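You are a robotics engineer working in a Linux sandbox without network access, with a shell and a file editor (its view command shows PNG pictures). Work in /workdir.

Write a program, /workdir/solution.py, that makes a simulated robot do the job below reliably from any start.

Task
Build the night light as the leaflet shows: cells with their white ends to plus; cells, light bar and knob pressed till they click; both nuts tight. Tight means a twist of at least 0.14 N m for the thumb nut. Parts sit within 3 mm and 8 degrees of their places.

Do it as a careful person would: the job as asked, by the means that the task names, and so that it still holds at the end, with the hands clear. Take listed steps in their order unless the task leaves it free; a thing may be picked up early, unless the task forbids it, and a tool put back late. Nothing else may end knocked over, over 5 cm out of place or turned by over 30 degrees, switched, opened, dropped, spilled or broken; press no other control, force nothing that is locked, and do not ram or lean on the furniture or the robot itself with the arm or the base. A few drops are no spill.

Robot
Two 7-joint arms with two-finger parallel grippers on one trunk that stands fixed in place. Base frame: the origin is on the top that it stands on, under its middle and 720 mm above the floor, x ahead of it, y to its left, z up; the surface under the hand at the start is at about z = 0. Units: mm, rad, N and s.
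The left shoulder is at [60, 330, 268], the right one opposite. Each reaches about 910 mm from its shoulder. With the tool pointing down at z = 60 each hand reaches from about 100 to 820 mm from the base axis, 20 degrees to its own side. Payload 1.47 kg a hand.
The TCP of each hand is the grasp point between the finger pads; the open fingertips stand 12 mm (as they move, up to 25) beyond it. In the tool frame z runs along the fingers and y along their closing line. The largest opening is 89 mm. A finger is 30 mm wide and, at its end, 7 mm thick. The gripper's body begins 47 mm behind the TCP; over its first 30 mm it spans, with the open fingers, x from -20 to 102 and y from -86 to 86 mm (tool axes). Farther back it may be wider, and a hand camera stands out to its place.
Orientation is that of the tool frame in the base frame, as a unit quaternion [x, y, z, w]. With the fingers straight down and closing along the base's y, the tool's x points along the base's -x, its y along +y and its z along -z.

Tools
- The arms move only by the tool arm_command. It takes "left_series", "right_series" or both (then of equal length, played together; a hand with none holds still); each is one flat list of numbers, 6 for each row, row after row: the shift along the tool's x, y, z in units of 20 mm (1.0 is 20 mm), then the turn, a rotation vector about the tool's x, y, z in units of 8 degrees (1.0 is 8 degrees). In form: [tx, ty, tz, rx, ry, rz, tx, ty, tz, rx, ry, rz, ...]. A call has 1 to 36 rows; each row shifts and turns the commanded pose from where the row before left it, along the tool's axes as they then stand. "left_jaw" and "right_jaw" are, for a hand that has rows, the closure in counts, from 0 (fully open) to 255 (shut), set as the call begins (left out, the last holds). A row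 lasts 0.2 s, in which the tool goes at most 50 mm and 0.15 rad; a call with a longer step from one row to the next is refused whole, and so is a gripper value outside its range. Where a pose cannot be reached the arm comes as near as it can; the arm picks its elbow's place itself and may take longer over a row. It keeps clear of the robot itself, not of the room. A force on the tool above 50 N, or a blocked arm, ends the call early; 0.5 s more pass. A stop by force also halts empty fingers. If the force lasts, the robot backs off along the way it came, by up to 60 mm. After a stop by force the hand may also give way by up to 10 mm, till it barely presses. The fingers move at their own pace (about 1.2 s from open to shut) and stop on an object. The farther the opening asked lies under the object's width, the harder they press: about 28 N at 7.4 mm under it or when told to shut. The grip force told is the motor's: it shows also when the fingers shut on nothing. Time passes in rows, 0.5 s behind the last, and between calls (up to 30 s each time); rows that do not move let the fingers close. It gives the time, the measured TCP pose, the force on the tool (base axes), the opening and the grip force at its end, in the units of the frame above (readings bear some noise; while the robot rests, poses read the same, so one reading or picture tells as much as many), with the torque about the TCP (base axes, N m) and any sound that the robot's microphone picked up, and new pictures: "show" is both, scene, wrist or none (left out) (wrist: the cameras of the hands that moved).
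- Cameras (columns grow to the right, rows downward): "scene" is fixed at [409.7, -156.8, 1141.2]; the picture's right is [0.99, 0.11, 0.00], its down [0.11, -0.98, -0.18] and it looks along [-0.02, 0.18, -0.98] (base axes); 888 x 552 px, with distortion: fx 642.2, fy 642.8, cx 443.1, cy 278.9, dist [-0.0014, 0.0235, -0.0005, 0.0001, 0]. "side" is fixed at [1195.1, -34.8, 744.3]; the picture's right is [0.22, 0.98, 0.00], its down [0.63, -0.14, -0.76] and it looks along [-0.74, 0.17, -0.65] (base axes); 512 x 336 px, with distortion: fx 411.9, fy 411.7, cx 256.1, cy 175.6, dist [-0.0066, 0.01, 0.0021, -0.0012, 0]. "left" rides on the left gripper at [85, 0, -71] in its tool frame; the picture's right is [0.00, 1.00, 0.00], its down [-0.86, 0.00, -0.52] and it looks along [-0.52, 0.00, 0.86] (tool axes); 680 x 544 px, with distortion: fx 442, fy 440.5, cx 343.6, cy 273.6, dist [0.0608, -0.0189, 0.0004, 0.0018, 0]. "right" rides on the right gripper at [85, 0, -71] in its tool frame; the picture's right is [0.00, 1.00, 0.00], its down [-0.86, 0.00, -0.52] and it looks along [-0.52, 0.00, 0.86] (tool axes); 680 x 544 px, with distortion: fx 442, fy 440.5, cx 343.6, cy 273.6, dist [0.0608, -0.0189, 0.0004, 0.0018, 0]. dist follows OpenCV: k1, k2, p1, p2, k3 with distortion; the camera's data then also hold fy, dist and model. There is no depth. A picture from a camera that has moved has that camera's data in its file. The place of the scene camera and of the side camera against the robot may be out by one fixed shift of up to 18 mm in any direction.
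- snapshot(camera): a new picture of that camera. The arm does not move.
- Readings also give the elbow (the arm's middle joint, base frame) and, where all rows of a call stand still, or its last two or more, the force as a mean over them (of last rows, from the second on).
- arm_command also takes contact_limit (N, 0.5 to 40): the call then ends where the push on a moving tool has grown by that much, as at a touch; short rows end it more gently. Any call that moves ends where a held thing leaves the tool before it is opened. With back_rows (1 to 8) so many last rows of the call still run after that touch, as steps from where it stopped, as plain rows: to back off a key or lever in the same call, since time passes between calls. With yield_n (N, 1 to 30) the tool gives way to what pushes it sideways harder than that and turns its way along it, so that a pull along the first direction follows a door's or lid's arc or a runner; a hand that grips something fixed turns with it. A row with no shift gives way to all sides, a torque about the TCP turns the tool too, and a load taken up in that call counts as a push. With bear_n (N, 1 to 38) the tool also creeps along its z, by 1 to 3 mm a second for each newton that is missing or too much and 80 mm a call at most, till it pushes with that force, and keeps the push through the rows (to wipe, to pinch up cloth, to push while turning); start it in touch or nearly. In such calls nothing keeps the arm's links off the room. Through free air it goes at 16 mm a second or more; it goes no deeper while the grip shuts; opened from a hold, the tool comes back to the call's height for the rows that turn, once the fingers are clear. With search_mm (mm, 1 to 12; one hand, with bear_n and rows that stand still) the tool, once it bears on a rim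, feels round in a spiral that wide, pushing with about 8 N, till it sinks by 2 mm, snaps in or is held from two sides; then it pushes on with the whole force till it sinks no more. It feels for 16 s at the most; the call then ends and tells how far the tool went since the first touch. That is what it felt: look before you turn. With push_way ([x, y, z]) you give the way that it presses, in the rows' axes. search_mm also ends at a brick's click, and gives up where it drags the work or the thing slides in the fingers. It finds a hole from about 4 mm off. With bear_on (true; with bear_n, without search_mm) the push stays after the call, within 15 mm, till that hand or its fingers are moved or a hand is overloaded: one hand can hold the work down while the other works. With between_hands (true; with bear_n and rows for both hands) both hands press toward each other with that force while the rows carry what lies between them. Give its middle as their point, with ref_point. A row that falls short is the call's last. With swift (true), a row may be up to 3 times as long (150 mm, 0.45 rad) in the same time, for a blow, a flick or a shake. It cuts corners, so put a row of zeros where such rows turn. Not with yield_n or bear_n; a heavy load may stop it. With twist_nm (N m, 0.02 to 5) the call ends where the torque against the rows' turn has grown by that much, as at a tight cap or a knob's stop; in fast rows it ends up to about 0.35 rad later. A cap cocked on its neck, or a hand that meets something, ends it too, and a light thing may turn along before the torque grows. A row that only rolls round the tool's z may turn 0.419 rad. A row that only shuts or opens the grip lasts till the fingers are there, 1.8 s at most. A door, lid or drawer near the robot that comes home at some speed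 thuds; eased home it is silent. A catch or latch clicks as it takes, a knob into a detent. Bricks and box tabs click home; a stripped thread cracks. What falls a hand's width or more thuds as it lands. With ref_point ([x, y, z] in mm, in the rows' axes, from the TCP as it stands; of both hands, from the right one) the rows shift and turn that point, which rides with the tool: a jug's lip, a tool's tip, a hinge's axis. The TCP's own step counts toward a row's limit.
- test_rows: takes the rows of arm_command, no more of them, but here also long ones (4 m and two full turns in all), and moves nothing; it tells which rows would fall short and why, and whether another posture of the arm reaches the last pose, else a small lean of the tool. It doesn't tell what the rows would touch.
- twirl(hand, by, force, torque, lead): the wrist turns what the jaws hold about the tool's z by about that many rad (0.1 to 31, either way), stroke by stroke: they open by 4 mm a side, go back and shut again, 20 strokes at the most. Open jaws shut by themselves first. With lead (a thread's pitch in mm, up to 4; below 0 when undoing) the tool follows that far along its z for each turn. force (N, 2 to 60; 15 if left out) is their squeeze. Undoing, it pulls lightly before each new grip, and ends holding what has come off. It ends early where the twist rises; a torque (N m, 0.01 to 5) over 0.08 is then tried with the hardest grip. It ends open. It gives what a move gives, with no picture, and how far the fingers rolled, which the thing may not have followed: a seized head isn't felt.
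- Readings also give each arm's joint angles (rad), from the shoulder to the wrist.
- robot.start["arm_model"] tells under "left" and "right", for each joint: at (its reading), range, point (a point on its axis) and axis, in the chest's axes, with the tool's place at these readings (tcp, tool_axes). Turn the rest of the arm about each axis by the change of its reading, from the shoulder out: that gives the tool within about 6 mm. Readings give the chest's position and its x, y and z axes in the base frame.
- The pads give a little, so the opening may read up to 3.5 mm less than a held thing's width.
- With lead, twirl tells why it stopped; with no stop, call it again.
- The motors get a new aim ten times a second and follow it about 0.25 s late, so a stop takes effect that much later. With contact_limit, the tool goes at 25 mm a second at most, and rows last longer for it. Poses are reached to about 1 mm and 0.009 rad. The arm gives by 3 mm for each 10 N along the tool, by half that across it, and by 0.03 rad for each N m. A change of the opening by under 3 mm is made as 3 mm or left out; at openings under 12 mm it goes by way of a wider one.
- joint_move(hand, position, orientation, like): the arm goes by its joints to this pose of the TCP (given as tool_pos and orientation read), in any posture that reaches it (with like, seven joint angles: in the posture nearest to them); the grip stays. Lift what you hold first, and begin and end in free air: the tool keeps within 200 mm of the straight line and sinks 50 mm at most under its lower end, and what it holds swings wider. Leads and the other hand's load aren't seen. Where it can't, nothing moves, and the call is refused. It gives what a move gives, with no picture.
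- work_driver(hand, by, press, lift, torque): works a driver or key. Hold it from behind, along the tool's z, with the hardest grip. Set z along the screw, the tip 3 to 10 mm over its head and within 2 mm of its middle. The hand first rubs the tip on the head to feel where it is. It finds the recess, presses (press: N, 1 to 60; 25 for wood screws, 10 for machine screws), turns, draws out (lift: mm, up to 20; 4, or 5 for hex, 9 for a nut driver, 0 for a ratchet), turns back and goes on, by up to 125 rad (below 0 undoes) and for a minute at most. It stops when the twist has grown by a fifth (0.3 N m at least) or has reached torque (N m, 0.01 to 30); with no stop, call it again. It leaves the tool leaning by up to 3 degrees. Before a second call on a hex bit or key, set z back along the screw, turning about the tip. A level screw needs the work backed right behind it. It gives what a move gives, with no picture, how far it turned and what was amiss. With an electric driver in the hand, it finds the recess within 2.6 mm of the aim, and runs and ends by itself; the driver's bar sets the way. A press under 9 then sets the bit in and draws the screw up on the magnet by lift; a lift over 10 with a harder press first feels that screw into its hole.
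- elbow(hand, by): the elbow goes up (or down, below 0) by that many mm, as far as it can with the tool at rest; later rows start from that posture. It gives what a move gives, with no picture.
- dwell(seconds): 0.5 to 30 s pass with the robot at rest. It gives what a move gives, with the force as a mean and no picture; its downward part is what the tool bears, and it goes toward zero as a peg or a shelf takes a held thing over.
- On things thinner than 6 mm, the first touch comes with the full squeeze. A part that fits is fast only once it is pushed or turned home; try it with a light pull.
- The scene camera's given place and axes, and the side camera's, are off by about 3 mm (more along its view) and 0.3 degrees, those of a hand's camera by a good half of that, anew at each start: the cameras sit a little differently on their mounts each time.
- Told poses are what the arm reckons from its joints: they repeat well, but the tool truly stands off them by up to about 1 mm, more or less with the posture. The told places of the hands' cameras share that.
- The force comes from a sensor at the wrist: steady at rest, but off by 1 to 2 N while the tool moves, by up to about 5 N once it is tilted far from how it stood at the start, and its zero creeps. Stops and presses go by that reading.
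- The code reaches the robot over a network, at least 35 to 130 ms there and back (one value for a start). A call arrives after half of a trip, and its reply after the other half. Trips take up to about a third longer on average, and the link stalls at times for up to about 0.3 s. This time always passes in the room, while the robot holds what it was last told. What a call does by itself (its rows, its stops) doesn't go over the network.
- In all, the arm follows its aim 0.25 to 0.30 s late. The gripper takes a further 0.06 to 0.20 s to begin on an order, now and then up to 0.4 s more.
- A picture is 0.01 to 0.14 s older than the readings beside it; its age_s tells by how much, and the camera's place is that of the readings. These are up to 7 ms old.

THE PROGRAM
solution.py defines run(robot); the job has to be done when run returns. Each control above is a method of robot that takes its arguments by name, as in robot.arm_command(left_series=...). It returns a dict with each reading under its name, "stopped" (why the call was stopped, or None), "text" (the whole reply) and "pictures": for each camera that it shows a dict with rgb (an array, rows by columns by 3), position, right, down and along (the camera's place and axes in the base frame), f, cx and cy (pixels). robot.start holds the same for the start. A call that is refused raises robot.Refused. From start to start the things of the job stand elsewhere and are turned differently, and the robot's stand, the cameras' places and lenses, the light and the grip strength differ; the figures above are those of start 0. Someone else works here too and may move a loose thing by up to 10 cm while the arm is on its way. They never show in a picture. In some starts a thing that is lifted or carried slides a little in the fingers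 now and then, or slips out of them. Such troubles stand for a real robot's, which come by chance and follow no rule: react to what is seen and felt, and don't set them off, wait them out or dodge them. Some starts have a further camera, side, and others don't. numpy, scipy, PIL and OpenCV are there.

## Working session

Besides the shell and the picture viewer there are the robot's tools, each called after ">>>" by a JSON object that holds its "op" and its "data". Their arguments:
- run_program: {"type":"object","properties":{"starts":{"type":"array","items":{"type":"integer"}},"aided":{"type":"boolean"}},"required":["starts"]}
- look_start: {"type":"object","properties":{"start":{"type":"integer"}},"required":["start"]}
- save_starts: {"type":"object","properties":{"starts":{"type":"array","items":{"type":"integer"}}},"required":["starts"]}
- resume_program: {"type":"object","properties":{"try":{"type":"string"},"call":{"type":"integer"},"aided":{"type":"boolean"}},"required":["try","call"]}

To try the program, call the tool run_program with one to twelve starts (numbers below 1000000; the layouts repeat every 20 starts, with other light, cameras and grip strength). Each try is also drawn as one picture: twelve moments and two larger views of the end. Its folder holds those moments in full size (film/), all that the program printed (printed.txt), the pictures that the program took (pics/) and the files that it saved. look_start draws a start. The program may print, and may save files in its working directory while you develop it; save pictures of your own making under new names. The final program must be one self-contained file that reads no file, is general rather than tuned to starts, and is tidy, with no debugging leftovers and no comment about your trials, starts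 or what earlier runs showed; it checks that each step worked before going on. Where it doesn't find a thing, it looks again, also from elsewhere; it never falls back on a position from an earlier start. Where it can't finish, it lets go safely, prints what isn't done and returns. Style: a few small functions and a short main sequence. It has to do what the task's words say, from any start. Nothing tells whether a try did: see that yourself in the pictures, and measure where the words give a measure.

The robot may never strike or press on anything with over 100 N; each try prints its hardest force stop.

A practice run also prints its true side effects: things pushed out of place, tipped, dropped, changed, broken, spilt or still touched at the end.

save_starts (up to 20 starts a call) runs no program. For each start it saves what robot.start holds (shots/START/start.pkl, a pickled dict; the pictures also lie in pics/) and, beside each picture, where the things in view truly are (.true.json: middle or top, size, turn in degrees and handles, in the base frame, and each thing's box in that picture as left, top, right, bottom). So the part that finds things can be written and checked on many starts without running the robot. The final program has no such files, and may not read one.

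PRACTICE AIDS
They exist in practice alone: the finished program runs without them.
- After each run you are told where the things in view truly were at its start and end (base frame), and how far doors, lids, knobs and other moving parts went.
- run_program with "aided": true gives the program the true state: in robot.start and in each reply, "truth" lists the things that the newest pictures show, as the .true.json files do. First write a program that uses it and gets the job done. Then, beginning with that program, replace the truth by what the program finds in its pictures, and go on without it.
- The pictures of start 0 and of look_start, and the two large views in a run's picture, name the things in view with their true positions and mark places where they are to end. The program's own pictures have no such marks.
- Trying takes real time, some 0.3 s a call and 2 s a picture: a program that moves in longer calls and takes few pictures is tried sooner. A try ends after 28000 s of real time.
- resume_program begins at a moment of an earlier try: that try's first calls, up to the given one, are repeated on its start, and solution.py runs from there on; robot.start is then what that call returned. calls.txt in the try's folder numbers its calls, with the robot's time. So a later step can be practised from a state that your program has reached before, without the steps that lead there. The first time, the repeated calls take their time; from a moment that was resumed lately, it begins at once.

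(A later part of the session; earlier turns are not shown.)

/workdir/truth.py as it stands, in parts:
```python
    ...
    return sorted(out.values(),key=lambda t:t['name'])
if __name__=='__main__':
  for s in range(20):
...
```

>>> {"op": "run_program", "data": {"starts": [6], "aided": true}}

```text
start 6: the program ran to its end; ended at 71 s after 27 calls; force stops 0; side effects: none; picture: runs/003_start6/film.png
truly, at the start (base frame, mm): slotted cover middle [385.0, 100.0, 29.0], turned 90.0 degrees; forest panel middle [580.0, 305.0, 38.0], turned 90.0 degrees; mountain panel middle [495.0, 305.0, 52.0], turned 90.0 degrees; sun panel middle [408.0, 305.0, 68.0], turned 90.0 degrees; battery cell middle [529.0, -153.0, 17.0], turned 86.0 degrees; battery cell middle [612.0, -181.0, 17.0], turned 10.0 degrees; light bar middle [590.0, -105.0, 20.0], turned 90.0 degrees; thumb nut middle [440.0, -145.0, 29.0], turned 90.0 degrees; thumb nut middle [440.0, -80.0, 29.0], turned 90.0 degrees; dimmer knob middle [440.0, -211.0, 8.0], turned -132.0 degrees; night light leaflet middle [196.0, 67.0, 133.0], turned 88.0 degrees; night light base middle [520.0, 100.0, 39.0], turned 90.0 degrees; night light kit board middle [490.0, 100.0, 14.0], turned 90.0 degrees
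truly, at the end (base frame, mm): slotted cover middle [385.0, 100.0, 29.0], turned 90.0 degrees; forest panel middle [580.0, 305.0, 38.0], turned 90.0 degrees; mountain panel middle [495.0, 305.0, 52.0], turned 90.0 degrees; sun panel middle [408.0, 305.0, 68.0], turned 90.0 degrees; battery cell middle [529.0, -153.0, 17.0], turned 86.0 degrees; battery cell middle [612.0, -181.0, 17.0], turned 10.0 degrees; light bar middle [590.0, -105.0, 20.0], turned 90.0 degrees; thumb nut middle [440.0, -145.0, 29.0], turned 90.0 degrees; thumb nut middle [440.0, -80.0, 29.0], turned 90.0 degrees; dimmer knob middle [440.0, -211.0, 8.0], turned -132.0 degrees; night light base middle [520.0, 100.0, 39.0], turned 90.0 degrees; night light kit board middle [490.0, 100.0, 14.0], turned 90.0 degrees; night light leaflet middle [196.0, 67.0, 133.0], turned 88.0 degrees
1  1.756  0.284  0.937 -1.089] gap 88.9 F [ 0.4 -0.1  0. ] t 34.6 
right go [510.   80.1 111.1] err [0.1  0.23 0.24] [0.   0.16 0.  ] q [ 1.098  0.635 -0.459  1.564  0.318  1.019 -1.025] gap 88.9 F [ 0.3 -0.2  0.3] t 36.0 
right go [510.  135.1 111.1] err [ 0.1  -0.97 -0.66] [0.   0.16 0.  ] q [ 1.086  0.766 -0.415  1.337  0.321  1.107 -0.942] gap 88.9 F [ 0.1 -0.2 -0.1] t 37.4 
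right go [510.1 134.1 210.4] err [-0.3  0.8 -0.2] [ 0.08  0.08 -0.  ] q [ 1.054  0.691 -0.412  1.161  0.269  1.342 -0.904] gap 88.9 F [ 0.2 -0.2  0.1] t 38.6 
right go [385.   99.2 180.3] err [ 0.   -1.1  -0.05] [-0.   -0.16  0.16] q [ 1.34   0.295 -0.463  1.845  0.148  1.037 -0.756] gap 88.9 F [-0.1  0.4 -0.1] t 40.3 
right go [ 440.  -129.9  116.1] err [-0.1  -0.17  1.34] [-0.   -0.16  0.16] q [ 1.082  0.035 -0.597  2.354  0.026  0.757 -1.11 ] gap 88.9 F [ 0.4 -0.3 -0.1] t 42.5 
right go [ 420.1 -110.   116.1] err [ 0.43  0.5  -0.16] [-0.23  0.   -0.11] q [ 1.086  0.016 -0.536  2.375  0.009  0.754  0.545] gap 88.9 F [ 0.4 -0.2  0.1] t 45.9 
right go [ 590.  -117.3  124.5] err [ 0.1  -0.22 -0.84] [-0.08  0.24 -0.16] q [ 0.695  0.471 -0.363  1.751  0.199  0.96  -1.316] gap 88.9 F [0.3 0.  0. ] t 49.4 
right go [ 577.7 -105.   124.5] err [-0.02  0.4   0.86] [ 0.   -0.23  0.23] q [ 0.944  0.497 -0.618  1.784  0.342  0.967  0.182] gap 88.9 F [ 0.3 -0.2  0.1] t 52.8 
right go [ 557.2 -105.   120. ] err [-0.8   0.3  -0.01] [ 0.14 -0.13 -0.22] q [ 1.114  0.347 -0.691  2.082  0.222  0.614  0.305] gap 88.9 F [ 0.3 -0.4 -0.6] t 54.2 
right go [ 408.6 -211.    68.3] err [ 0.02 -1.1   0.76] [-0.11 -0.11  0.23] q [ 1.105 -0.049 -0.785  2.608 -0.068  0.569  0.375] gap 88.9 F [ 0.3 -0.1  0. ] t 56.2 
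right go [ 580.6 -181.    75.3] err [ 0.32 -0.2  -1.04] [-0.11  0.23  0.  ] q [ 0.883  0.541 -0.668  1.911  0.44   0.843 -0.017] gap 88.9 F [0.  0.  0.2] t 58.0 
right go [ 500 -300  300] err [ 0.2 -1.3 -0.4] [ 0.34 -0.   -0.23] q [ 1.025 -0.206 -0.88   1.969 -0.159  1.312  0.201] gap 88.9 F [0.5 0.1 0.2] t 59.9 
left go [594.5 305.  207.2] err [0.29 0.7  0.29] [ 0.46 -0.11 -0.23] q [ 0.096  0.232 -0.054  1.812  0.007  1.098  0.038] gap 88.9 F [-0.1  0.2 -0.1] t 65.7 
left go [509.5 305.  221.2] err [-0.11  0.   -0.11] [-0.34  0.11 -0.11] q [ 0.103 -0.054 -0.049  2.122  0.003  1.075  0.051] gap 88.9 F [-0.1  0.2 -0.1] t 67.1 
left go [495.  275.2 258.2] err [-0.5  -0.38 -0.16] [ 0.   -0.16  0.08] q [ 0.19  -0.124 -0.061  2.091 -0.009  1.175 -1.436] gap 88.9 F [0.2 0.1 0. ] t 70.5 
61.97467637062073
```

```bash
cd /workdir; ls runs/003_start6 runs/003_start6/pics; head -c 3500 runs/003_start6/printed.txt; head -8 runs/003_start6/calls.txt | cut -c1-300
```

```text
runs/003_start6:
calls.txt
film
film.png
pics
printed.txt
solution.py

runs/003_start6/pics:
000_left.json
000_left.png
000_right.json
000_right.png
000_scene.json
000_scene.png
000_side.json
000_side.png
005_right.json
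005_right.png
007_right.json
007_right.png
008_right.json
008_right.png
009_right.json
009_right.png
011_right.json
011_right.png
012_right.json
012_right.png
014_right.json
014_right.png
015_right.json
015_right.png
016_right.json
016_right.png
018_right.json
018_right.png
019_right.json
019_right.png
021_right.json
021_right.png
023_right.json
023_right.png
024_right.json
024_right.png
026_right.json
026_right.png
027_right.json
027_right.png
029_right.json
029_right.png
030_right.json
030_right.png
031_right.json
031_right.png
034_left.json
034_left.png
036_left.json
036_left.png
037_left.json
037_left.png
['Refused', 'start']
left go [450 450 340] err [ 0.1 -1.2  0.1] [-0.23 -0.    0.11] q [-0.073 -0.243 -0.195  1.967 -0.042  1.415  2.89 ] gap 88.9 F [-0.1 -0.2 -0.2] t 10.8 
clock: 10.8
left_tool_pos: [450.1, 448.8, 340.1]
left_orientation: [-0.002, 1.0, -0.003, -0.001]
left_ft_force: [-0.1, -0.2, -0.2]
left_moment: [0.03, -0.01, 0.0]
left_finger_gap: 88.9
left_grasp_force: 0.1
left_joint angles: [-0.073, -0.243, -0.195, 1.967, -0.042, 1.415, 2.89]
left_elbow: [39.2, 339.1, 564.9]
right_tool_pos: [373.6, -117.9, 298.8]
right_orientation: [0.0, 1.0, 0.0, 0.0]
right_ft_force: [0.0, 0.0, 0.0]
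right_moment: [-0.01, 0.0, 0.0]
right_finger_gap: 88.9
right_grasp_force: 0.2
right_joint angles: [0.929, -0.356, -0.283, 2.178, -0.099, 1.309, -2.454]
right_elbow: [39.1, -383.2, 560.0]
left joints allow a turn about the tool's z of: [6.283, -0.175]
chest position: [0.0, 0.1, 268.0]
chest axes: [[1.0, 0.0, 0.0], [0.0, 1.0, 0.0], [0.0, 0.0, 1.0]]
['stopped', 'text', 'clock', 'left_tool_pos', 'left_orientation', 'left_ft_force', 'left_moment', 'left_finger_gap', 'left_grasp_force', 'left_joint angles', 'left_elbow', 'right_tool_pos', 'right_orientation', 'right_ft_force', 'right_moment', 'right_finger_gap', 'right_grasp_force', 'right_joint angles', 'right_elbow', "left joints allow a turn about the tool's z of", 'chest position', 'chest axes', 'truth', 'pictures']
right go [480   0 300] err [-0.2  0.9 -0.4] [-0.11  0.23  0.  ] q [ 0.923  0.202 -0.291  1.595  0.059  1.356 -2.515] gap 88.9 F [ 0.6 -0.1  0.2] t 12.2 
right go [507.6 107.5 194.2] err [ 0.33 -0.58  0.79] [-0.03 -0.11  0.07] q [ 0.995  0.586 -0.309  1.354  0.178  1.229 -1.927] gap 88.9 F [ 0.6 -0.2 -0.2] t 14.2 
right go [520.  114.5 194.2] err [-0.2   0.19  0.09] [-0.08 -0.08  0.  ] q [ 1.082  0.674 -0.476  1.257  0.302  1.281 -0.96 ] gap 88.9 F [0.2 0.1 0.2] t 16.9 
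right go [530.1 110.4 194.2] err [-0.11  0.19  0.09] [ 0.26 -0.02  0.06] q [ 1.117  0.714 -0.574  1.225  0.38   1.306 -0.243] gap 88.9 F [0.5 0.  0. ] t 19.1 
right go [534.5 100.  194.2] err [ 0.49 -0.7  -0.01] [ 0.11  0.23 -0.23] q [ 1.185  0.744 -0.719  1.237  0.48   1.33   0.492] gap 88.9 F [ 0.2 -0.1  0.2] t 21.5 
right go [520.   85.5 194.2] err [-0.2   0.51 -0.01] [ 0.08 -0.24  0.32] q [ 1.407  0.789 -1.028  1.365  0.67   1.349  1.939] gap 88.9 F [0.6 0.3 0.1] t 24.9 
clock: 24.9
left_tool_pos: [450.0, 448.8, 340.2]
left_orientation: [-0.001, 1.0, -0.003, -0.001]
left_ft_force: [0.0, -0.3, -0.1]
left_mean force: [0.01, -0.25, -0.17]
left_moment: [0.05, 0.01, 0.01]
left_finger_gap: 88.9
left_grasp_force: 0.1
left_joint angles: [-0.072, -0.243, -0.197, 1.969, -0.044, 1.415, 2.887]
left_elbow: [39.2, 339.1, 564.9]
right_tool_pos: [519.8, 86.0, 194.2]
right_orientation: [0.709, -0.705, 0.001, -0.002]
right_ft_force: [0.6, 0.3, 0.1]
right_mean force: [0.41, 0.07, 0.04]
right_moment: [-0.05, 0.08, 0.0]
right_finger_gap: 88.9
right_grasp_force: 0.1
right_joint angles: [1.407, 0.789, -1.028, 1.365, 0.67, 1.349, 1.939]
right_elbow: [141.8, -113.0, 454.9]
right joints allow a turn about the tool's z of: [1.222, -5.411]
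chest position: [0.0, 0.1, 268.0]
chest axes: [[1.0, 0.0, 0.0], [0.0, 1.0, 0.0], [0.0, 0.0, 1.0]]
[{'name': 'slotted cover', 'centre': [385.0, 100.0, 29.0], 'size': [190.0, 58.0, 38.0], 'yaw': 90.0, 'tilt': 0, 'foot_top_z': [10.0, 48.0]}, {'name': 'forest panel', 'centre': [580.0, 305.0, 38.0], 'size': [100.0, 4.0, 56.0], 'yaw': 90.0, 'tilt': 0, 'foot_top_z': [10.0, 66.0]}, {'name': 'mountain panel', 'centre': [495.1 7.8 s arm_command
2 10.8 s arm_command
3 12.2 s arm_command
4 14.2 s arm_command
5 16.9 s arm_command
6 19.1 s arm_command
7 21.5 s arm_command
8 24.9 s arm_command
```

```bash
cd /workdir; cat > mont.py <<'E'
import sys,cv2,numpy as np
def mont(files,out='v/a.png',cols=3,scale=1.0,crop=None):
    ims=[cv2.imread(f) if isinstance(f,str) else f for f in files]
    if crop: ims=[i[crop[1]:crop[3],crop[0]:crop[2]] for i in ims]
    ims=[cv2.resize(i,None,fx=scale,fy=scale,interpolation=cv2.INTER_CUBIC if scale>1 else cv2.INTER_AREA) for i in ims]
    h=max(i.shape[0] for i in ims); w=max(i.shape[1] for i in ims)
    rows=(len(ims)+cols-1)//cols; M=np.zeros((rows*h,min(cols,len(ims))*w,3),np.uint8)
    for k,i in enumerate(ims):
        M[k//cols*h:k//cols*h+i.shape[0],k%cols*w:k%cols*w+i.shape[1]]=i
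        if isinstance(files[k],str): cv2.putText(M,files[k].split('/')[-1][:-4],(k%cols*w+4,k//cols*h+16),0,0.55,(0,255,255),1)
    cv2.imwrite(out,M)
if __name__=='__main__':
    import glob
    d=sys.argv[1]; ids=sys.argv[2].split(','); cols=int(sys.argv[3]) if len(sys.argv)>3 else 3
    sc=float(sys.argv[4]) if len(sys.argv)>4 else 1; crop=list(map(int,sys.argv[5].split(','))) if len(sys.argv)>5 else None
    d=glob.glob(f'runs/{int(d):03d}_*')[0] if d.isdigit() else d
    fs=[]
    for i in ids:
        n,_,c=i.partition(':')
        fs+=sorted(glob.glob(f'{d}/pics/{int(n):03d}_{c}*.png'))
    mont(fs,cols=cols,scale=sc,crop=crop)
E
python3 mont.py 3 12,14,15,16,18,19 3 1 0,0,680,420
```

```text
(no output)
```

View /workdir/v/a.png

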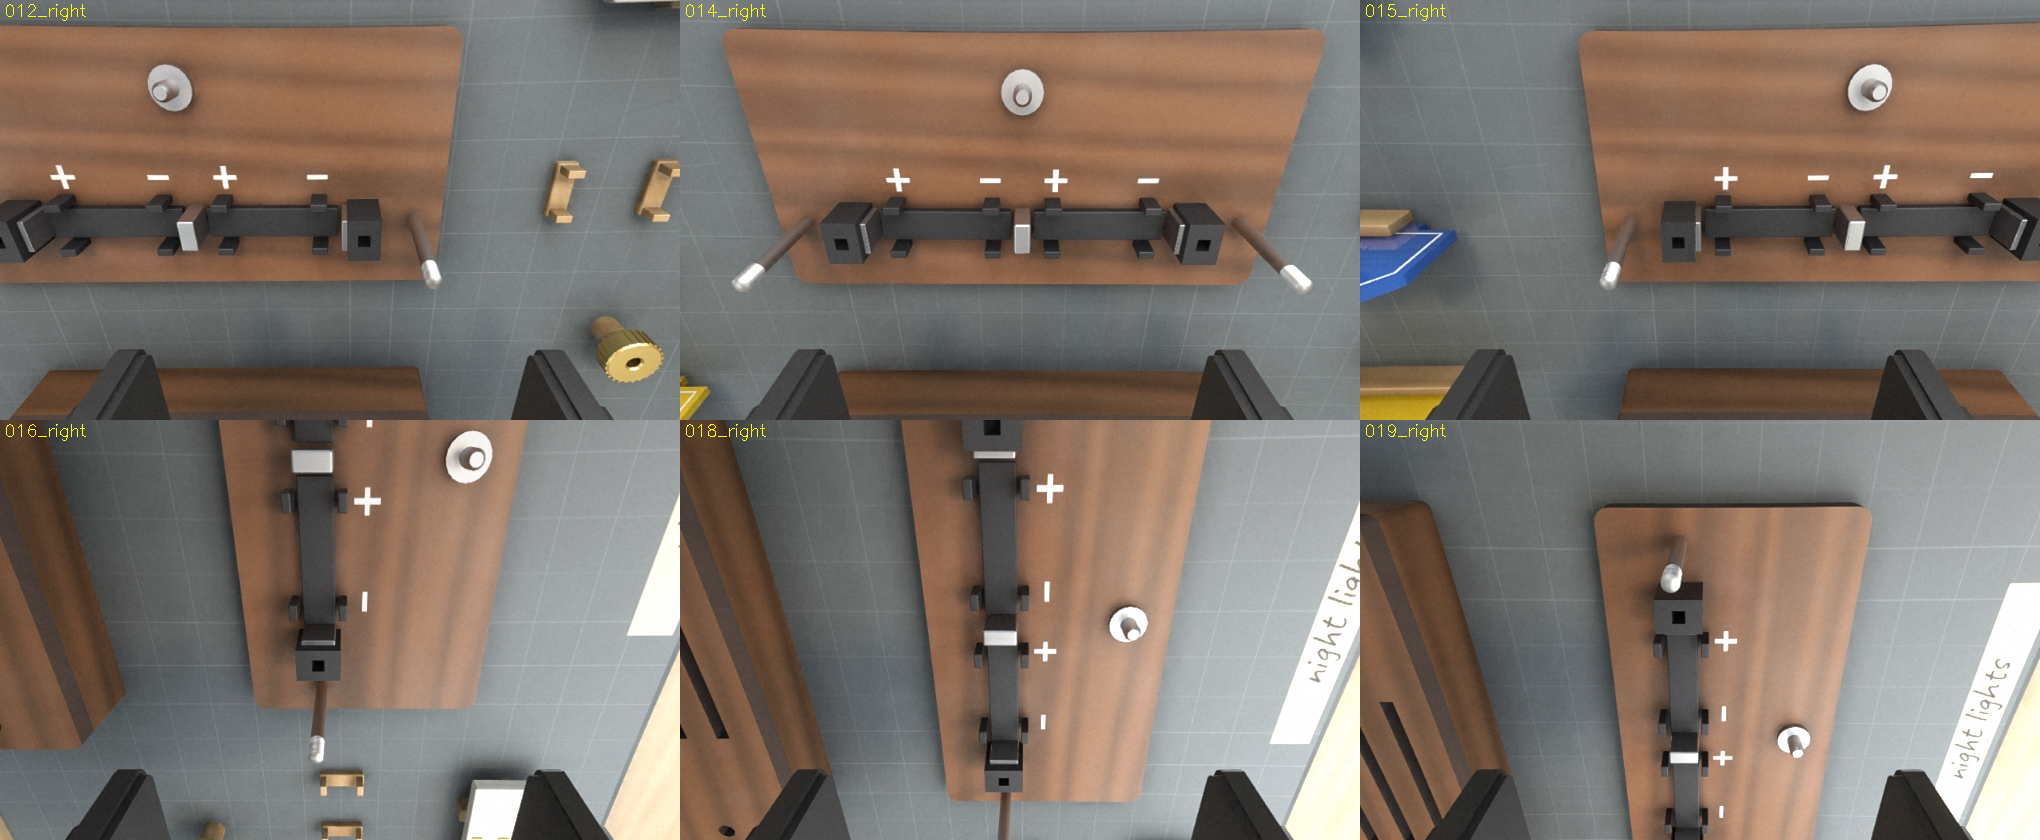

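```bash
cd /workdir; python3 mont.py 3 21,24,26,29,30,31 3 1 0,0,680,544; cp v/a.png v/b.png;  python3 mont.py 3 34,36,37 3 1
```

```text
(no output)
```

View /workdir/v/b.png

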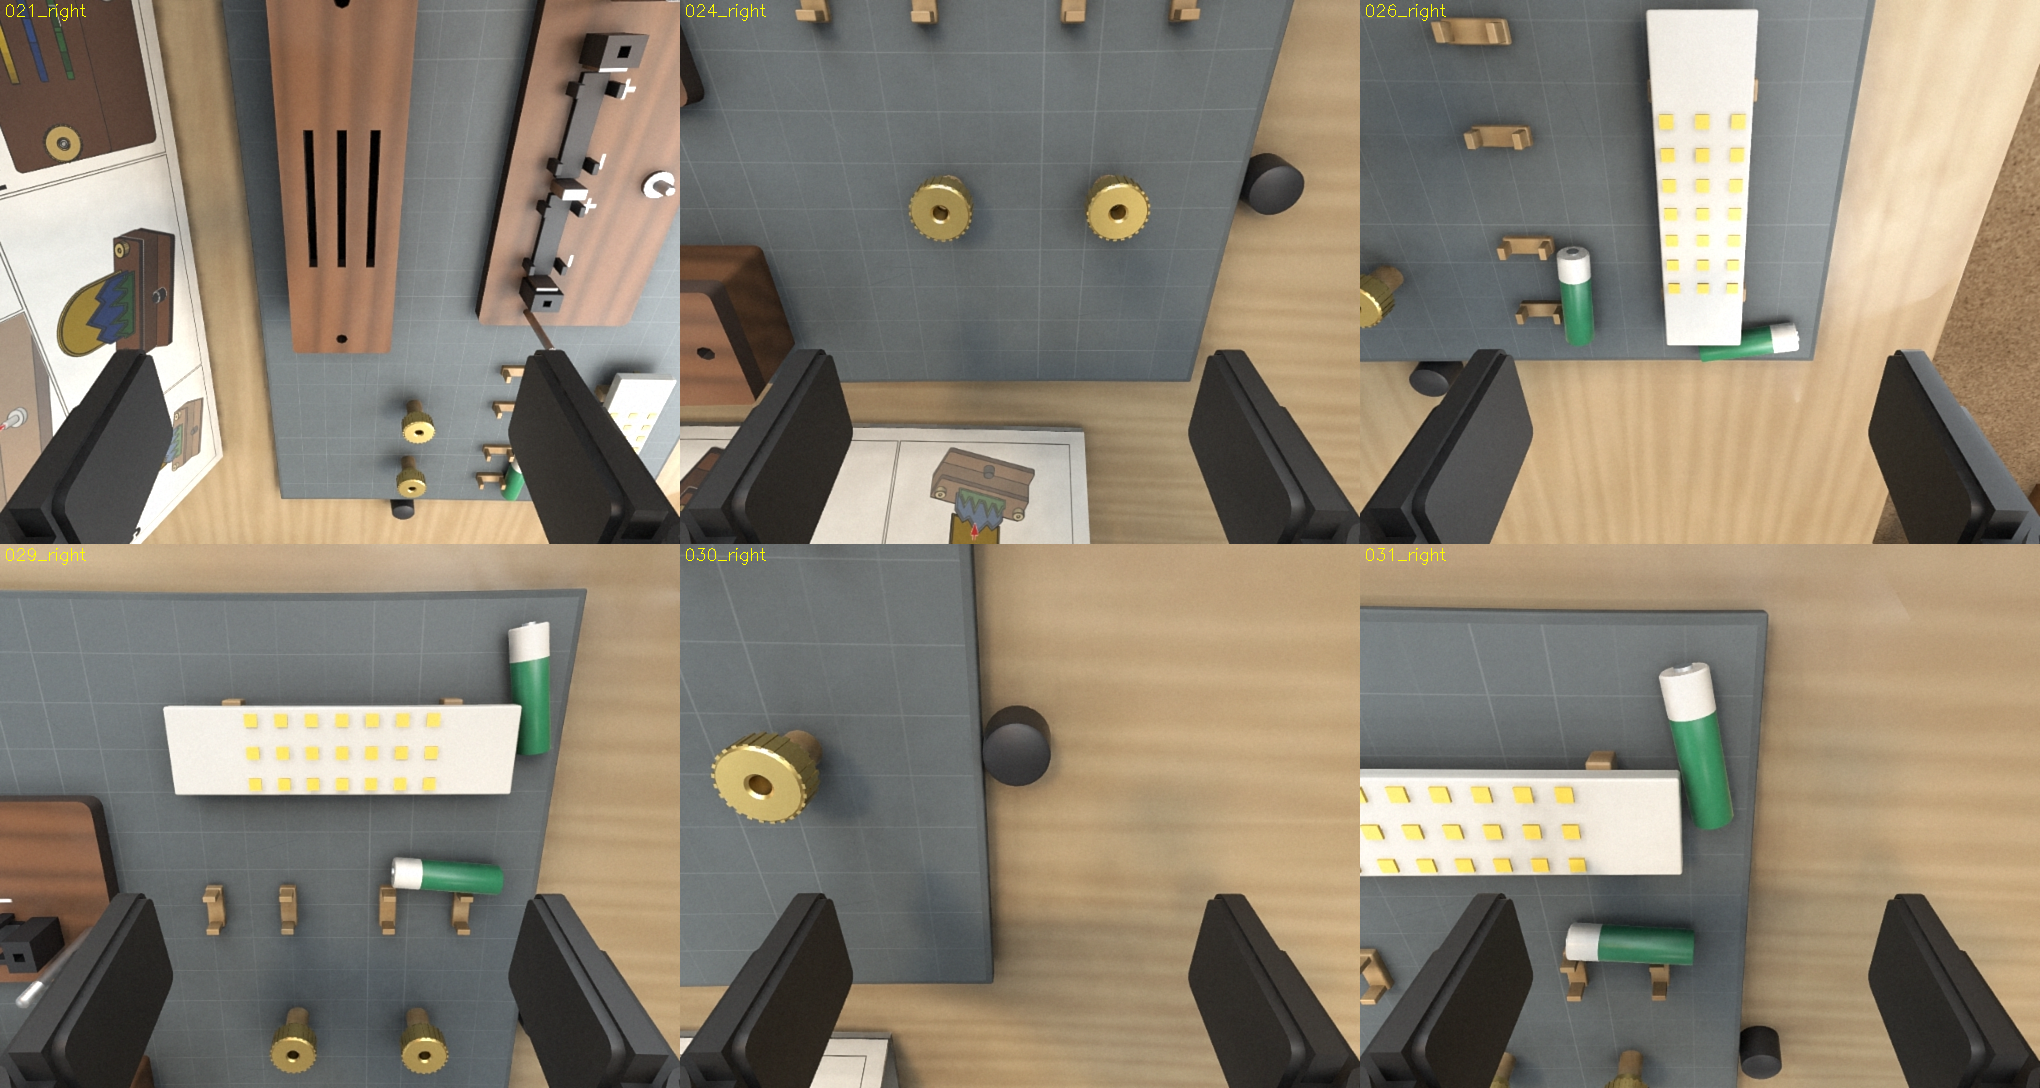

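View /workdir/v/a.png

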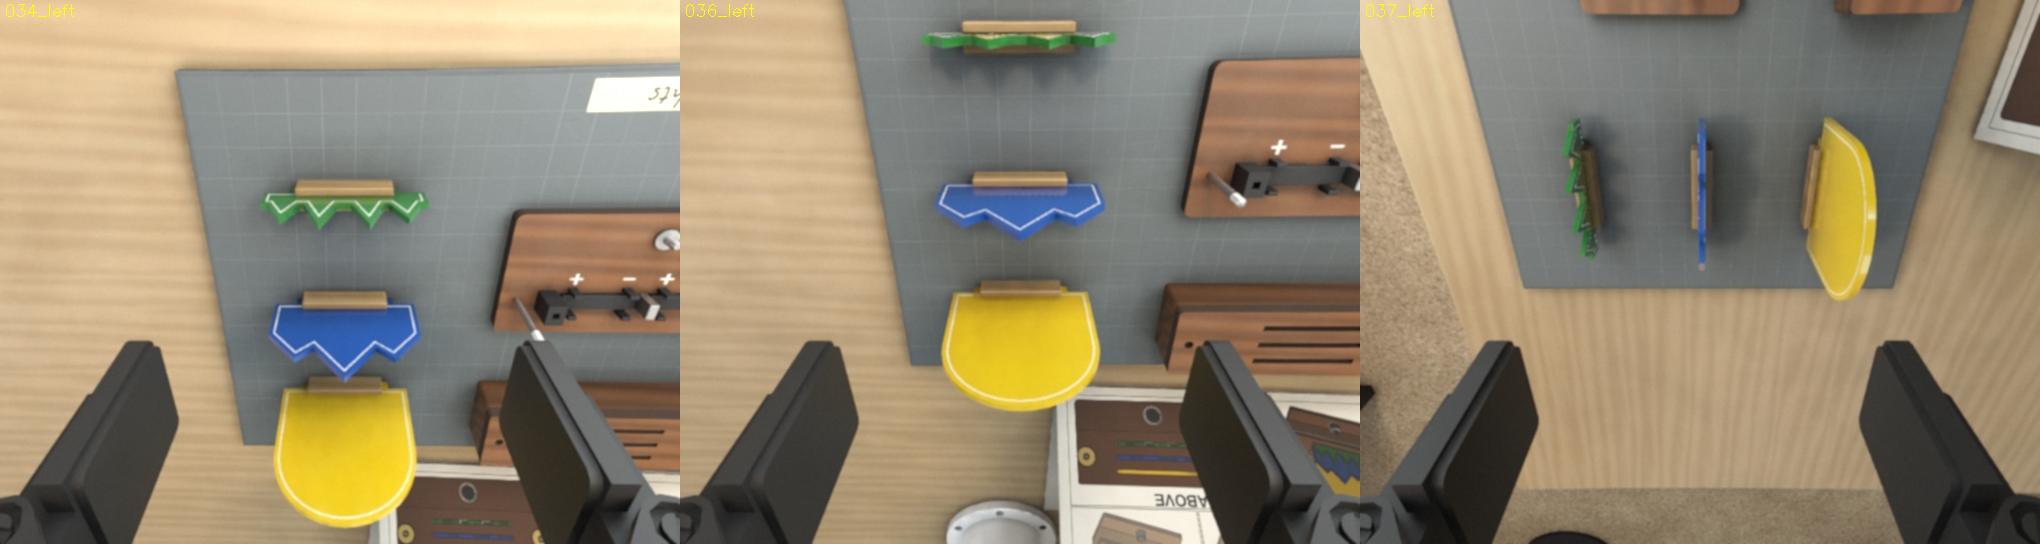

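```bash
cd /workdir; cat > dev/meas.py <<'E'
import numpy as np, cv2, json, glob
from scipy.spatial.transform import Rotation as Rot
from scipy.optimize import least_squares
def pose(p=(0,0,0), r=(0,0,0)):
    T=np.eye(4); T[:3,:3]=Rot.from_rotvec(np.array(r,float)).as_matrix(); T[:3,3]=p; return T
def apply(T,P): return np.asarray(P,float)@T[:3,:3].T+T[:3,3]
inv=np.linalg.inv
def loadpic(run,n,cam='right'):
    d=glob.glob(f'/workdir/runs/{run:03d}_*')[0] if isinstance(run,int) else run
    j=json.load(open(f'{d}/pics/{n:03d}_{cam}.json')); j['rgb']=cv2.imread(f'{d}/pics/{n:03d}_{cam}.png')[:,:,::-1].copy(); return j
class V:
    def __init__(s,j):
        s.j=j; s.rgb=j['rgb']; s.told=np.eye(4)
        s.told[:3,:3]=Rot.from_matrix(np.column_stack([j['right'],j['down'],j['along']])).as_matrix(); s.told[:3,3]=j['position']; s.T=s.told
        s.f=np.array([j['f'],j['fy']]); s.c=np.array([j['cx'],j['cy']]); s.d=np.array(j['dist'],float)
    def project(s,P,T=None):
        T=s.T if T is None else T
        q=(np.asarray(P,float)-T[:3,3])@T[:3,:3]; x=q[...,0]/q[...,2]; y=q[...,1]/q[...,2]; r=x*x+y*y
        k1,k2,p1,p2,k3=s.d; g=1+r*(k1+r*(k2+r*k3))
        return np.stack([x*g+2*p1*x*y+p2*(r+2*x*x),y*g+p1*(r+2*y*y)+2*p2*x*y],-1)*s.f+s.c
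    def ray(s,px):
        K=np.array([[s.f[0],0,s.c[0]],[0,s.f[1],s.c[1]],[0,0,1]])
        u=cv2.undistortPoints(np.array(px,float).reshape(-1,1,2),K,s.d).reshape(-1,2)
        d=np.column_stack([u,np.ones(len(u))])@s.T[:3,:3].T; return d/np.linalg.norm(d,axis=1)[:,None]
    def onz(s,px,z):
        d=s.ray(px); return s.T[:3,3]+d*((z-s.T[2,3])/d[:,2])[:,None]
def tri(obs):
    A=np.zeros((3,3)); b=np.zeros(3)
    for v,px in obs:
        d=v.ray(px)[0]; M=np.eye(3)-np.outer(d,d); A+=M; b+=M@v.T[:3,3]
    return np.linalg.solve(A,b)
def ortho(v,T,xr,yr,res):
    x=np.arange(xr[0],xr[1],res); y=np.arange(yr[1],yr[0],-res); X,Y=np.meshgrid(x,y)
    p=v.project(apply(T,np.stack([X,Y,0*X],-1))).astype(np.float32)
    return cv2.remap(v.rgb,p[...,0],p[...,1],cv2.INTER_CUBIC)[:,:,::-1].copy()
def grid(im,xr,yr,res,step=10):
    for x in np.arange(np.ceil(xr[0]/step)*step,xr[1],step):
        c=int(round((x-xr[0])/res)); im[::4,min(c,im.shape[1]-1)]=(0,255,255); cv2.putText(im,f'{x:.0f}',(c+1,10),0,0.35,(0,255,255),1)
    for y in np.arange(np.ceil(yr[0]/step)*step,yr[1],step):
        r=int(round((yr[1]-y)/res)); im[min(r,im.shape[0]-1),::4]=(0,255,255); cv2.putText(im,f'{y:.0f}',(1,r-2),0,0.35,(0,255,255),1)
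    return im
E
cat > dev/g1.py <<'E'
from meas import *
vs={n:V(loadpic(3,n)) for n in (12,14,15,16,18,19)}
B=pose([520,100,10],[0,0,np.pi/2])
O={'plus1':{14:(218,180),12:(63,177),15:(366,178),18:(370,69),19:(366,221)},'minus1':{14:(310,180),12:(158,177),15:(458,178),18:(367,172),19:(364,294)},
'plus2':{14:(376,181),12:(225,177),15:(525,177),16:(367,81),18:(365,231),19:(362,338)},'minus2':{14:(468,181),12:(317,177),15:(621,175),16:(365,181),18:(363,302)},
'hole+':{14:(161,244),15:(318,243),19:(318,197)},'hole-':{14:(524,245),12:(364,241),16:(318,246),18:(324,362)},'stud+':{14:(61,283),15:(250,281),19:(312,163)},'stud-':{14:(623,286),12:(432,279),16:(317,333)},
'shaft':{14:(342,95),12:(160,91),15:(519,92),16:(477,39),18:(453,214),19:(437,333)},'washer':{14:(342,92),12:(170,88),15:(510,88),16:(469,37),18:(448,204),19:(434,320)},'mid':{14:(342,239),12:(188,235),15:(494,235),16:(312,41),18:(320,218),19:(325,338)}}
names=list(O); X0=np.array([tri([(vs[n],p) for n,p in O[k].items()]) for k in names])
def res(x):
    C=pose(x[:3],x[3:6]); X=x[6:].reshape(-1,3)
    return np.concatenate([vs[n].project(X[i],vs[n].told@C)-p for i,k in enumerate(names) for n,p in O[k].items()]+[x[:3]/2,x[3:6]/0.003])
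r=least_squares(res,np.r_[np.zeros(6),X0.ravel()]); print(r.x[:6],np.std(r.fun))
for k,X in zip(names,r.x[6:].reshape(-1,3)): print(k,apply(inv(B),X).round(2))
E
cd dev; python3 g1.py
```

```text
[ 9.61352880e-01  9.37628572e-01  5.50064491e-01  2.55307489e-03
 -1.62025337e-03 -2.66761208e-04] 0.5496238580245675
plus1 [46.52  1.08 11.7 ]
minus1 [12.2   1.03 11.83]
plus2 [-12.36   1.25  11.41]
minus2 [-46.62   1.13  11.64]
hole+ [64.32 18.23 31.49]
hole- [-63.87  17.99  31.48]
stud+ [83.88 17.72 58.38]
stud- [-83.38  17.9   57.68]
shaft [  0.19 -30.12  23.05]
washer [  0.25 -29.88  14.19]
mid [ 0.12 17.97 26.54]
```

```bash
cd /workdir/dev; cat >> meas.py <<'E'
SH={'white':lambda r,g,b:np.minimum(np.minimum(r,g),b),'dark':lambda r,g,b:-(r+g+b)/3,'walnut':lambda r,g,b:r-(g+b)/2,
 'green':lambda r,g,b:g-r,'yellow':lambda r,g,b:(r+g)/2-b,'blue':lambda r,g,b:b-r,'light':lambda r,g,b:(r+g+b)/3,'grey':lambda r,g,b:b-r}
def shade(v,k):
    if not hasattr(v,'ch'): v.ch={}
    if k not in v.ch: v.ch[k]=cv2.GaussianBlur(SH[k](*np.moveaxis(v.rgb.astype(np.float32),2,0)),(0,0),0.7)
    return v.ch[k]
def rect(x,y,z,w,h): return np.array([[x+a*w/2,y+b*h/2,z] for a,b in((-1,-1),(1,-1),(1,1),(-1,1))],float)
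def disc(x,y,z,r,n=32):
    a=np.arange(n)*2*np.pi/n; return np.column_stack([x+r*np.cos(a),y+r*np.sin(a),np.full(n,z)])
def outline(v,P,T,step=3):
    q=v.project(P,T); h=cv2.convexHull(q.astype(np.float32),returnPoints=False).ravel(); h2=np.roll(h,-1)
    e=q[h2]-q[h]; L=np.linalg.norm(e,axis=1); cum=np.r_[0,np.cumsum(L)]
    t=np.arange(step/2,cum[-1],max(step,cum[-1]/150)); k=np.searchsorted(cum,t)-1; f=(t-cum[k])/L[k]
    n=np.column_stack([e[k,1],-e[k,0]])/L[k,None]
    ok=(L[k]<6)|((f*L[k]>1.5)&((1-f)*L[k]>1.5)) if len(P)>8 else ((f*L[k]>1.5)&((1-f)*L[k]>1.5))
    return h[k][ok],h2[k][ok],f[ok],n[ok]
def edges(img,p,n,r):
    s=np.arange(-r-1,r+1.01,0.5); g=(p[:,None]+s[None,:,None]*n[:,None]).astype(np.float32)
    pr=cv2.remap(img,g[...,0],g[...,1],cv2.INTER_CUBIC,borderValue=np.nan)
    d=np.nan_to_num(pr[:,:-2]-pr[:,2:]); s=s[1:-1]
    k=np.argmax((d*np.exp(-0.5*(s/r)**2))[:,1:-1],1)+1; i=np.arange(len(k))
    a,b,c=d[i,k-1],d[i,k],d[i,k+1]; ok=(b>=a)&(b>=c)&(b>2)
    t=s[k]+0.5*np.clip((a-c)/np.minimum(2*(a-2*b+c),-1e-6),-.5,.5)
    return p+t[:,None]*n,np.where(ok,np.minimum(b/10,1),0)
def fitfree(vs,model,p0,free,ranges=(6,3,2,2),cal=None,freecal=False,mask=None,draw=None):
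    p=dict(p0); c=np.zeros(6) if cal is None else np.array(cal)
    for r in ranges:
        obs=[]; pat=model(p)
        for v in vs:
            T=v.told@pose(c[:3],c[3:])
            for m,(P,k) in enumerate(pat):
                i,j,f,n=outline(v,P,T)
                if not len(i): continue
                X=P[i]+f[:,None]*(P[j]-P[i]); q0=v.project(X,T); q,w=edges(shade(v,k),q0,n,r); ok=w>0.2
                if mask: ok&=mask(v,q0)
                if ok.any(): obs.append((v,m,i[ok],j[ok],f[ok],n[ok],q[ok],w[ok]))
        def res(x):
            pp=dict(p); pp.update(zip(free,x)); pat=model(pp); cc=x[len(free):] if freecal else c; C=pose(cc[:3],cc[3:])
            out=[]
            for v,m,i,j,f,n,q,w in obs:
                P=pat[m][0]; out.append(w*((v.project(P[i]+f[:,None]*(P[j]-P[i]),v.told@C)-q)*n).sum(1))
            if freecal: out+=[cc[:3]/2*2,cc[3:]/.003*2]
            return np.concatenate(out)
        s=least_squares(res,np.r_[[p[k] for k in free],c if freecal else []],loss='cauchy',f_scale=r/5,x_scale='jac',max_nfev=15)
        p.update(zip(free,s.x)); c=s.x[len(free):] if freecal else c
    print({k:round(float(p[k]),2) for k in free},'cal',c[:3].round(2),np.degrees(c[3:]).round(3),'mad',np.median(abs(s.fun)).round(3),len(s.fun))
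    return p,c
def overlay(v,pat,c=np.zeros(6),sc=2):
    im=cv2.resize(v.rgb[:,:,::-1],None,fx=sc,fy=sc,interpolation=cv2.INTER_CUBIC); T=v.told@pose(c[:3],c[3:])
    for P,k in pat:
        i,j,f,n=outline(v,P,T,2)
        for q in (v.project(P[i]+f[:,None]*(P[j]-P[i]),T)+.5)*sc-.5:
            if 0<=q[0]<im.shape[1]-1 and 0<=q[1]<im.shape[0]-1: im[int(round(q[1])),int(round(q[0]))]=(255,0,255)
    return im
E
cat > g2.py <<'E'
from meas import *
vs=[V(loadpic(3,n)) for n in (5,7,8,9,11,12,14,15,16,18,19)]
def model(p):
    T=pose([p['x'],p['y'],10+p['z']],[0,0,np.radians(p['yaw'])]); o=[]
    o.append((rect(0,0,p['zt'],p['L'],p['W']),'walnut'))
    for u in (p['u1'],p['u2'],-p['u2'],-p['u1']): o.append((rect(u,p['sv'],p['sz'],p['sl'],p['sw']),'white'))
    for u in (p['u1'],-p['u2']): o.append((rect(u,p['sv'],p['sz'],p['sw'],p['sl']),'white'))
    o.append((disc(0,p['wv'],p['wz'],p['wr']),'white'))
    for s in(-1,1): o.append((rect(s*p['hu'],p['hv'],p['hz'],p['hs'],p['hs']),'dark'))
    return [(apply(T,P),k) for P,k in o]
p=dict(x=520,y=100,z=0,yaw=90,zt=10,L=190,W=94,u1=46.5,u2=12.3,sv=1.1,sz=11.6,sl=8,sw=2,wv=-30,wz=14,wr=7,hu=64,hv=18,hz=31.5,hs=4.5)
p,c=fitfree(vs,model,p,[k for k in p if k!='z'],cal=[.96,.94,.55,.0025,-.0016,-.0003],freecal=True,ranges=(4,3,2,2))
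for v in vs:
    q,_=fitfree([v],model,p,['x','y','z','yaw'],cal=c,ranges=(3,2,2))
import pickle; pickle.dump((p,c),open('base3.pkl','wb'))
cv2.imwrite('../v/a.png',overlay(vs[6],model(p),c,3)[:950])
E
python3 g2.py
```

```text
{'x': 519.86, 'y': 100.3, 'yaw': 90.01, 'zt': 11.52, 'L': 190.21, 'W': 94.23, 'u1': 46.55, 'u2': 12.48, 'sv': 1.0, 'sz': 11.89, 'sl': 8.7, 'sw': 1.93, 'wv': -29.99, 'wz': 14.52, 'wr': 7.06, 'hu': 64.0, 'hv': 18.0, 'hz': 31.67, 'hs': 4.41} cal [0.92 0.67 0.05] [-0.022 -0.073  0.023] mad 0.173 2127
{'x': 519.55, 'y': 100.3, 'z': -0.14, 'yaw': 89.98} cal [0.92 0.67 0.05] [-0.022 -0.073  0.023] mad 0.108 184
{'x': 520.07, 'y': 100.34, 'z': -0.13, 'yaw': 90.0} cal [0.92 0.67 0.05] [-0.022 -0.073  0.023] mad 0.092 210
{'x': 519.89, 'y': 100.47, 'z': 0.06, 'yaw': 90.05} cal [0.92 0.67 0.05] [-0.022 -0.073  0.023] mad 0.117 197
{'x': 519.63, 'y': 100.61, 'z': -0.1, 'yaw': 90.05} cal [0.92 0.67 0.05] [-0.022 -0.073  0.023] mad 0.088 193
{'x': 519.81, 'y': 100.47, 'z': 0.1, 'yaw': 90.05} cal [0.92 0.67 0.05] [-0.022 -0.073  0.023] mad 0.103 204
{'x': 519.88, 'y': 100.22, 'z': -0.05, 'yaw': 90.03} cal [0.92 0.67 0.05] [-0.022 -0.073  0.023] mad 0.073 237
{'x': 519.91, 'y': 100.39, 'z': 0.16, 'yaw': 90.04} cal [0.92 0.67 0.05] [-0.022 -0.073  0.023] mad 0.1 261
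{'x': 519.87, 'y': 100.23, 'z': -0.06, 'yaw': 90.02} cal [0.92 0.67 0.05] [-0.022 -0.073  0.023] mad 0.093 230
{'x': 519.71, 'y': 100.2, 'z': -0.14, 'yaw': 89.96} cal [0.92 0.67 0.05] [-0.022 -0.073  0.023] mad 0.095 164
{'x': 519.98, 'y': 99.96, 'z': -0.11, 'yaw': 90.01} cal [0.92 0.67 0.05] [-0.022 -0.073  0.023] mad 0.095 211
{'x': 519.84, 'y': 100.25, 'z': -0.03, 'yaw': 90.02} cal [0.92 0.67 0.05] [-0.022 -0.073  0.023] mad 0.094 217
```

View /workdir/v/a.png

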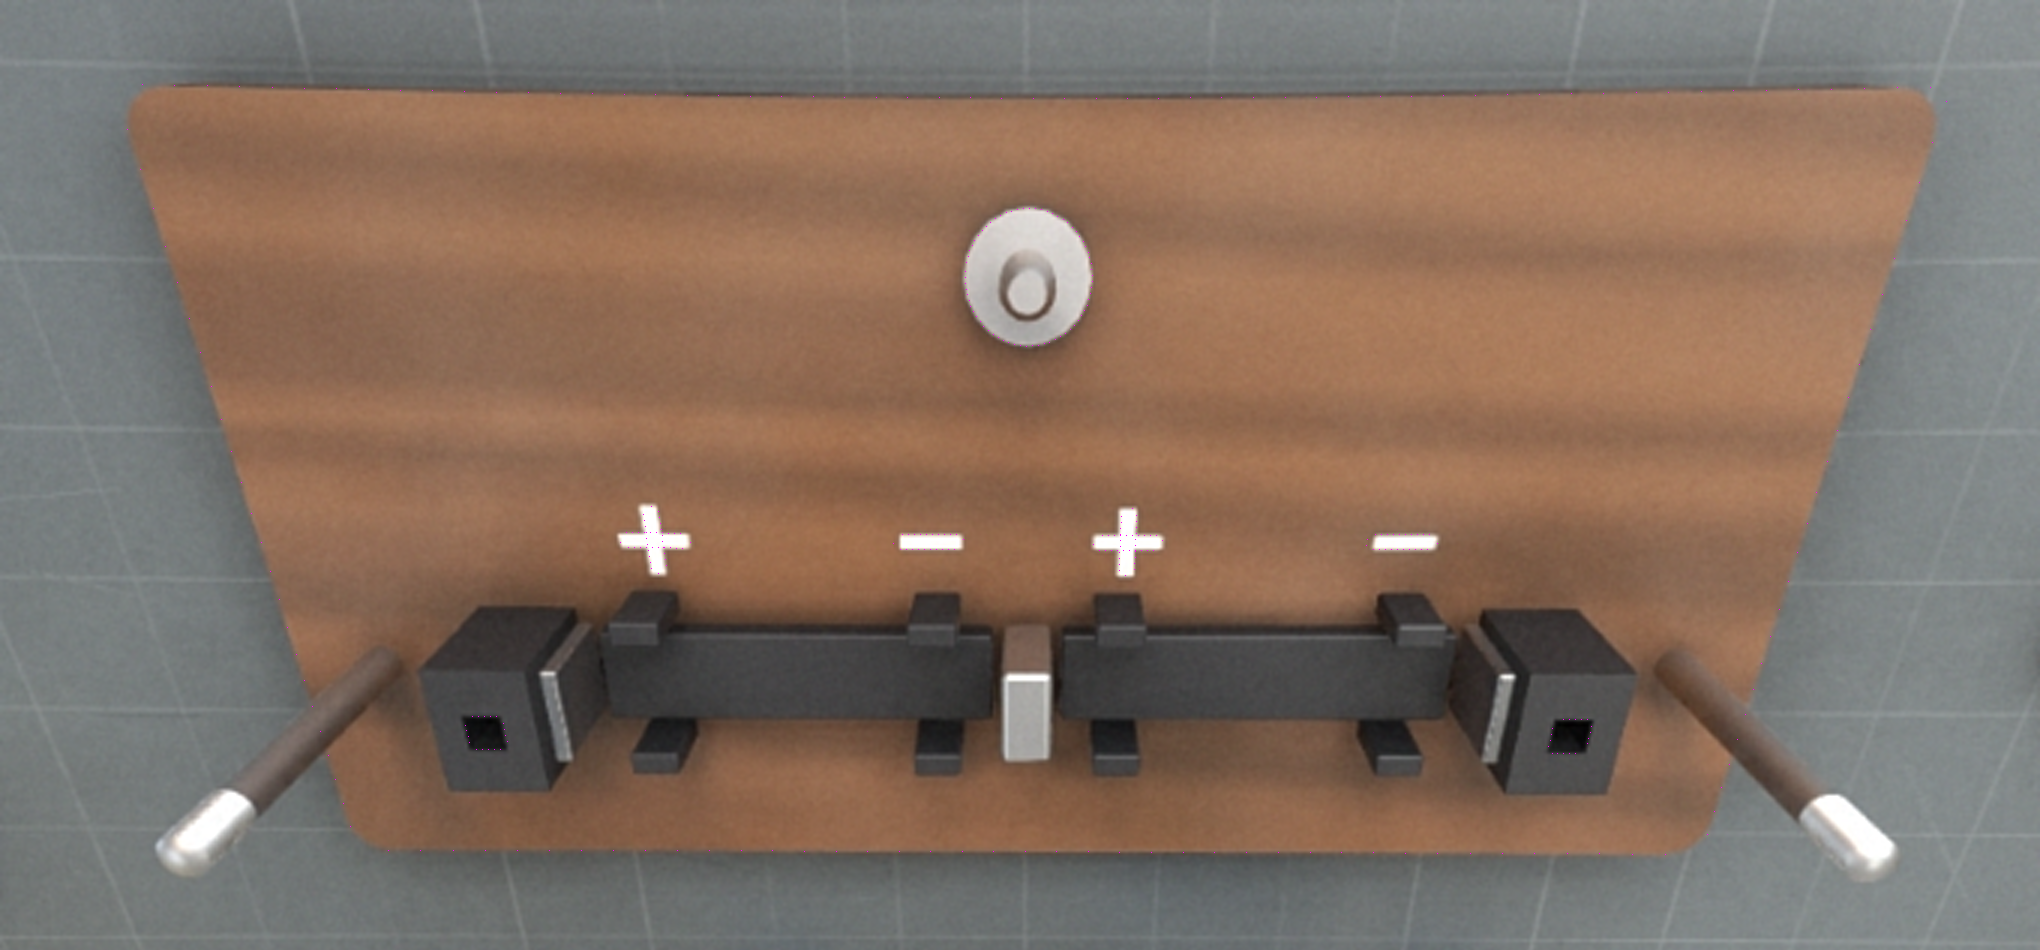

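```bash
cd /workdir/dev; cat > g3.py <<'E'
from meas import *
import pickle
p,c=pickle.load(open('base3.pkl','rb'))
c=c.copy(); c[:3]+=np.array([0,.5165,.8563])*-0.45
def L(*ns): 
    o=[V(loadpic(3,n)) for n in ns]
    for v in o: v.T=v.told@pose(c[:3],c[3:])
    return o
def fing(v,q): return ~((q[:,1]>340)&((q[:,0]<185)|(q[:,0]>500)))
def TT(p): return pose([p['x'],p['y'],p['z']],[0,0,np.radians(p['yaw'])])
if __name__=='__main__':
    def cover(p):
        o=[(rect(0,k*p['sv'],0,p['sl'],p['sw']),'dark') for k in(-1,0,1)]+[(disc(k*p['hu'],0,0,p['hr']),'dark') for k in(-1,1)]+[(rect(0,0,0,p['L'],p['W']),'walnut')]
        return [(apply(TT(p),P),k) for P,k in o]
    vs=L(21,5,7,8,9,11)
    p=dict(x=385,y=100,z=48,yaw=90,sv=15,sl=72,sw=5,hu=84,hr=3,L=190,W=58)
    p,_=fitfree(vs,cover,p,list(p),cal=c,mask=fing); a=overlay(vs[0],cover(p),c,2)[:760,400:1000]
    def bar(p):
        o=[(rect(i*p['du'],k*p['dv'],p['lz'],p['ls'],p['lt']),'yellow') for k in(-1,0,1) for i in range(-3,4)]+[(rect(0,0,0,p['L'],p['W']),'white')]
        return [(apply(TT(p),P),k) for P,k in o]
    vs=L(26,27,29,31)
    p=dict(x=590,y=-105,z=26,yaw=90,du=12,dv=13,lz=1,ls=5,lt=5,L=140,W=36)
    p,_=fitfree(vs,bar,p,list(p),cal=c,mask=fing); b=overlay(vs[0],bar(p),c,2)[:760,400:1000]
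    def nut(p):
        o=[(disc(0,0,0,p['r']),'yellow'),(disc(0,0,0,p['h']),'dark')]
        return [(apply(TT(p),P),k) for P,k in o]
    vs=L(23,24,30)
    p=dict(x=440,y=-145,z=36,yaw=90,r=10.5,h=3)
    p,_=fitfree(vs,nut,p,['x','y','z','r','h'],cal=c,mask=fing)
    def knob(p): return [(apply(TT(p),np.vstack([disc(0,0,0,p['r']),disc(0,0,p['h'],p['r2'])])),'dark')]
    p=dict(x=440,y=-211,z=0,yaw=90,r=11,r2=11,h=16); vs=L(30,24,23)
    p,_=fitfree(vs,knob,p,['x','y','r','r2','h'],cal=c,mask=fing)
    d=overlay(vs[0],knob(p),c,4)[560:1320,0:1500]
    def cell(p):
        def cy(a,b): return np.vstack([disc(0,0,a,p['r']),disc(0,0,b,p['r'])])[:,[2,0,1]]
        return [(apply(TT(p),cy(-p['l']/2,p['m'])),'green'),(apply(TT(p),cy(p['m'],p['l']/2)),'white')]
    p=dict(x=529,y=-153,z=17,yaw=86,r=7,l=49,m=12); vs=L(26,27,29,31)
    p,_=fitfree(vs,cell,p,list(p),cal=c,mask=fing)
    e=overlay(vs[0],cell(p),c,3)[500:1260,300:900]
    cv2.imwrite('../v/a.png',np.vstack([np.hstack([a,b,e]),np.pad(d[100:600],((0,0),(0,300),(0,0)))]))
E
python3 g3.py
```

```text
{'x': 384.92, 'y': 100.58, 'z': 49.58, 'yaw': 89.98, 'sv': 14.98, 'sl': 70.63, 'sw': 4.28, 'hu': 84.07, 'hr': 3.16, 'L': 190.37, 'W': 58.23} cal [ 0.92  0.43 -0.34] [-0.022 -0.073  0.023] mad 0.18 1570
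{'x': 589.74, 'y': -104.52, 'z': 27.28, 'yaw': 89.99, 'du': 12.07, 'dv': 13.07, 'lz': 1.25, 'ls': 5.19, 'lt': 5.35, 'L': 140.78, 'W': 36.14} cal [ 0.92  0.43 -0.34] [-0.022 -0.073  0.023] mad 0.156 1171
{'x': 440.16, 'y': -144.47, 'z': 36.71, 'r': 11.25, 'h': 2.87} cal [ 0.92  0.43 -0.34] [-0.022 -0.073  0.023] mad 0.456 132
{'x': 440.34, 'y': -210.63, 'r': 10.58, 'r2': 10.18, 'h': 16.99} cal [ 0.92  0.43 -0.34] [-0.022 -0.073  0.023] mad 0.258 103
{'x': 528.7, 'y': -152.91, 'z': 18.28, 'yaw': 85.26, 'r': 6.87, 'l': 49.34, 'm': 12.18} cal [ 0.92  0.43 -0.34] [-0.022 -0.073  0.023] mad 0.264 285
```

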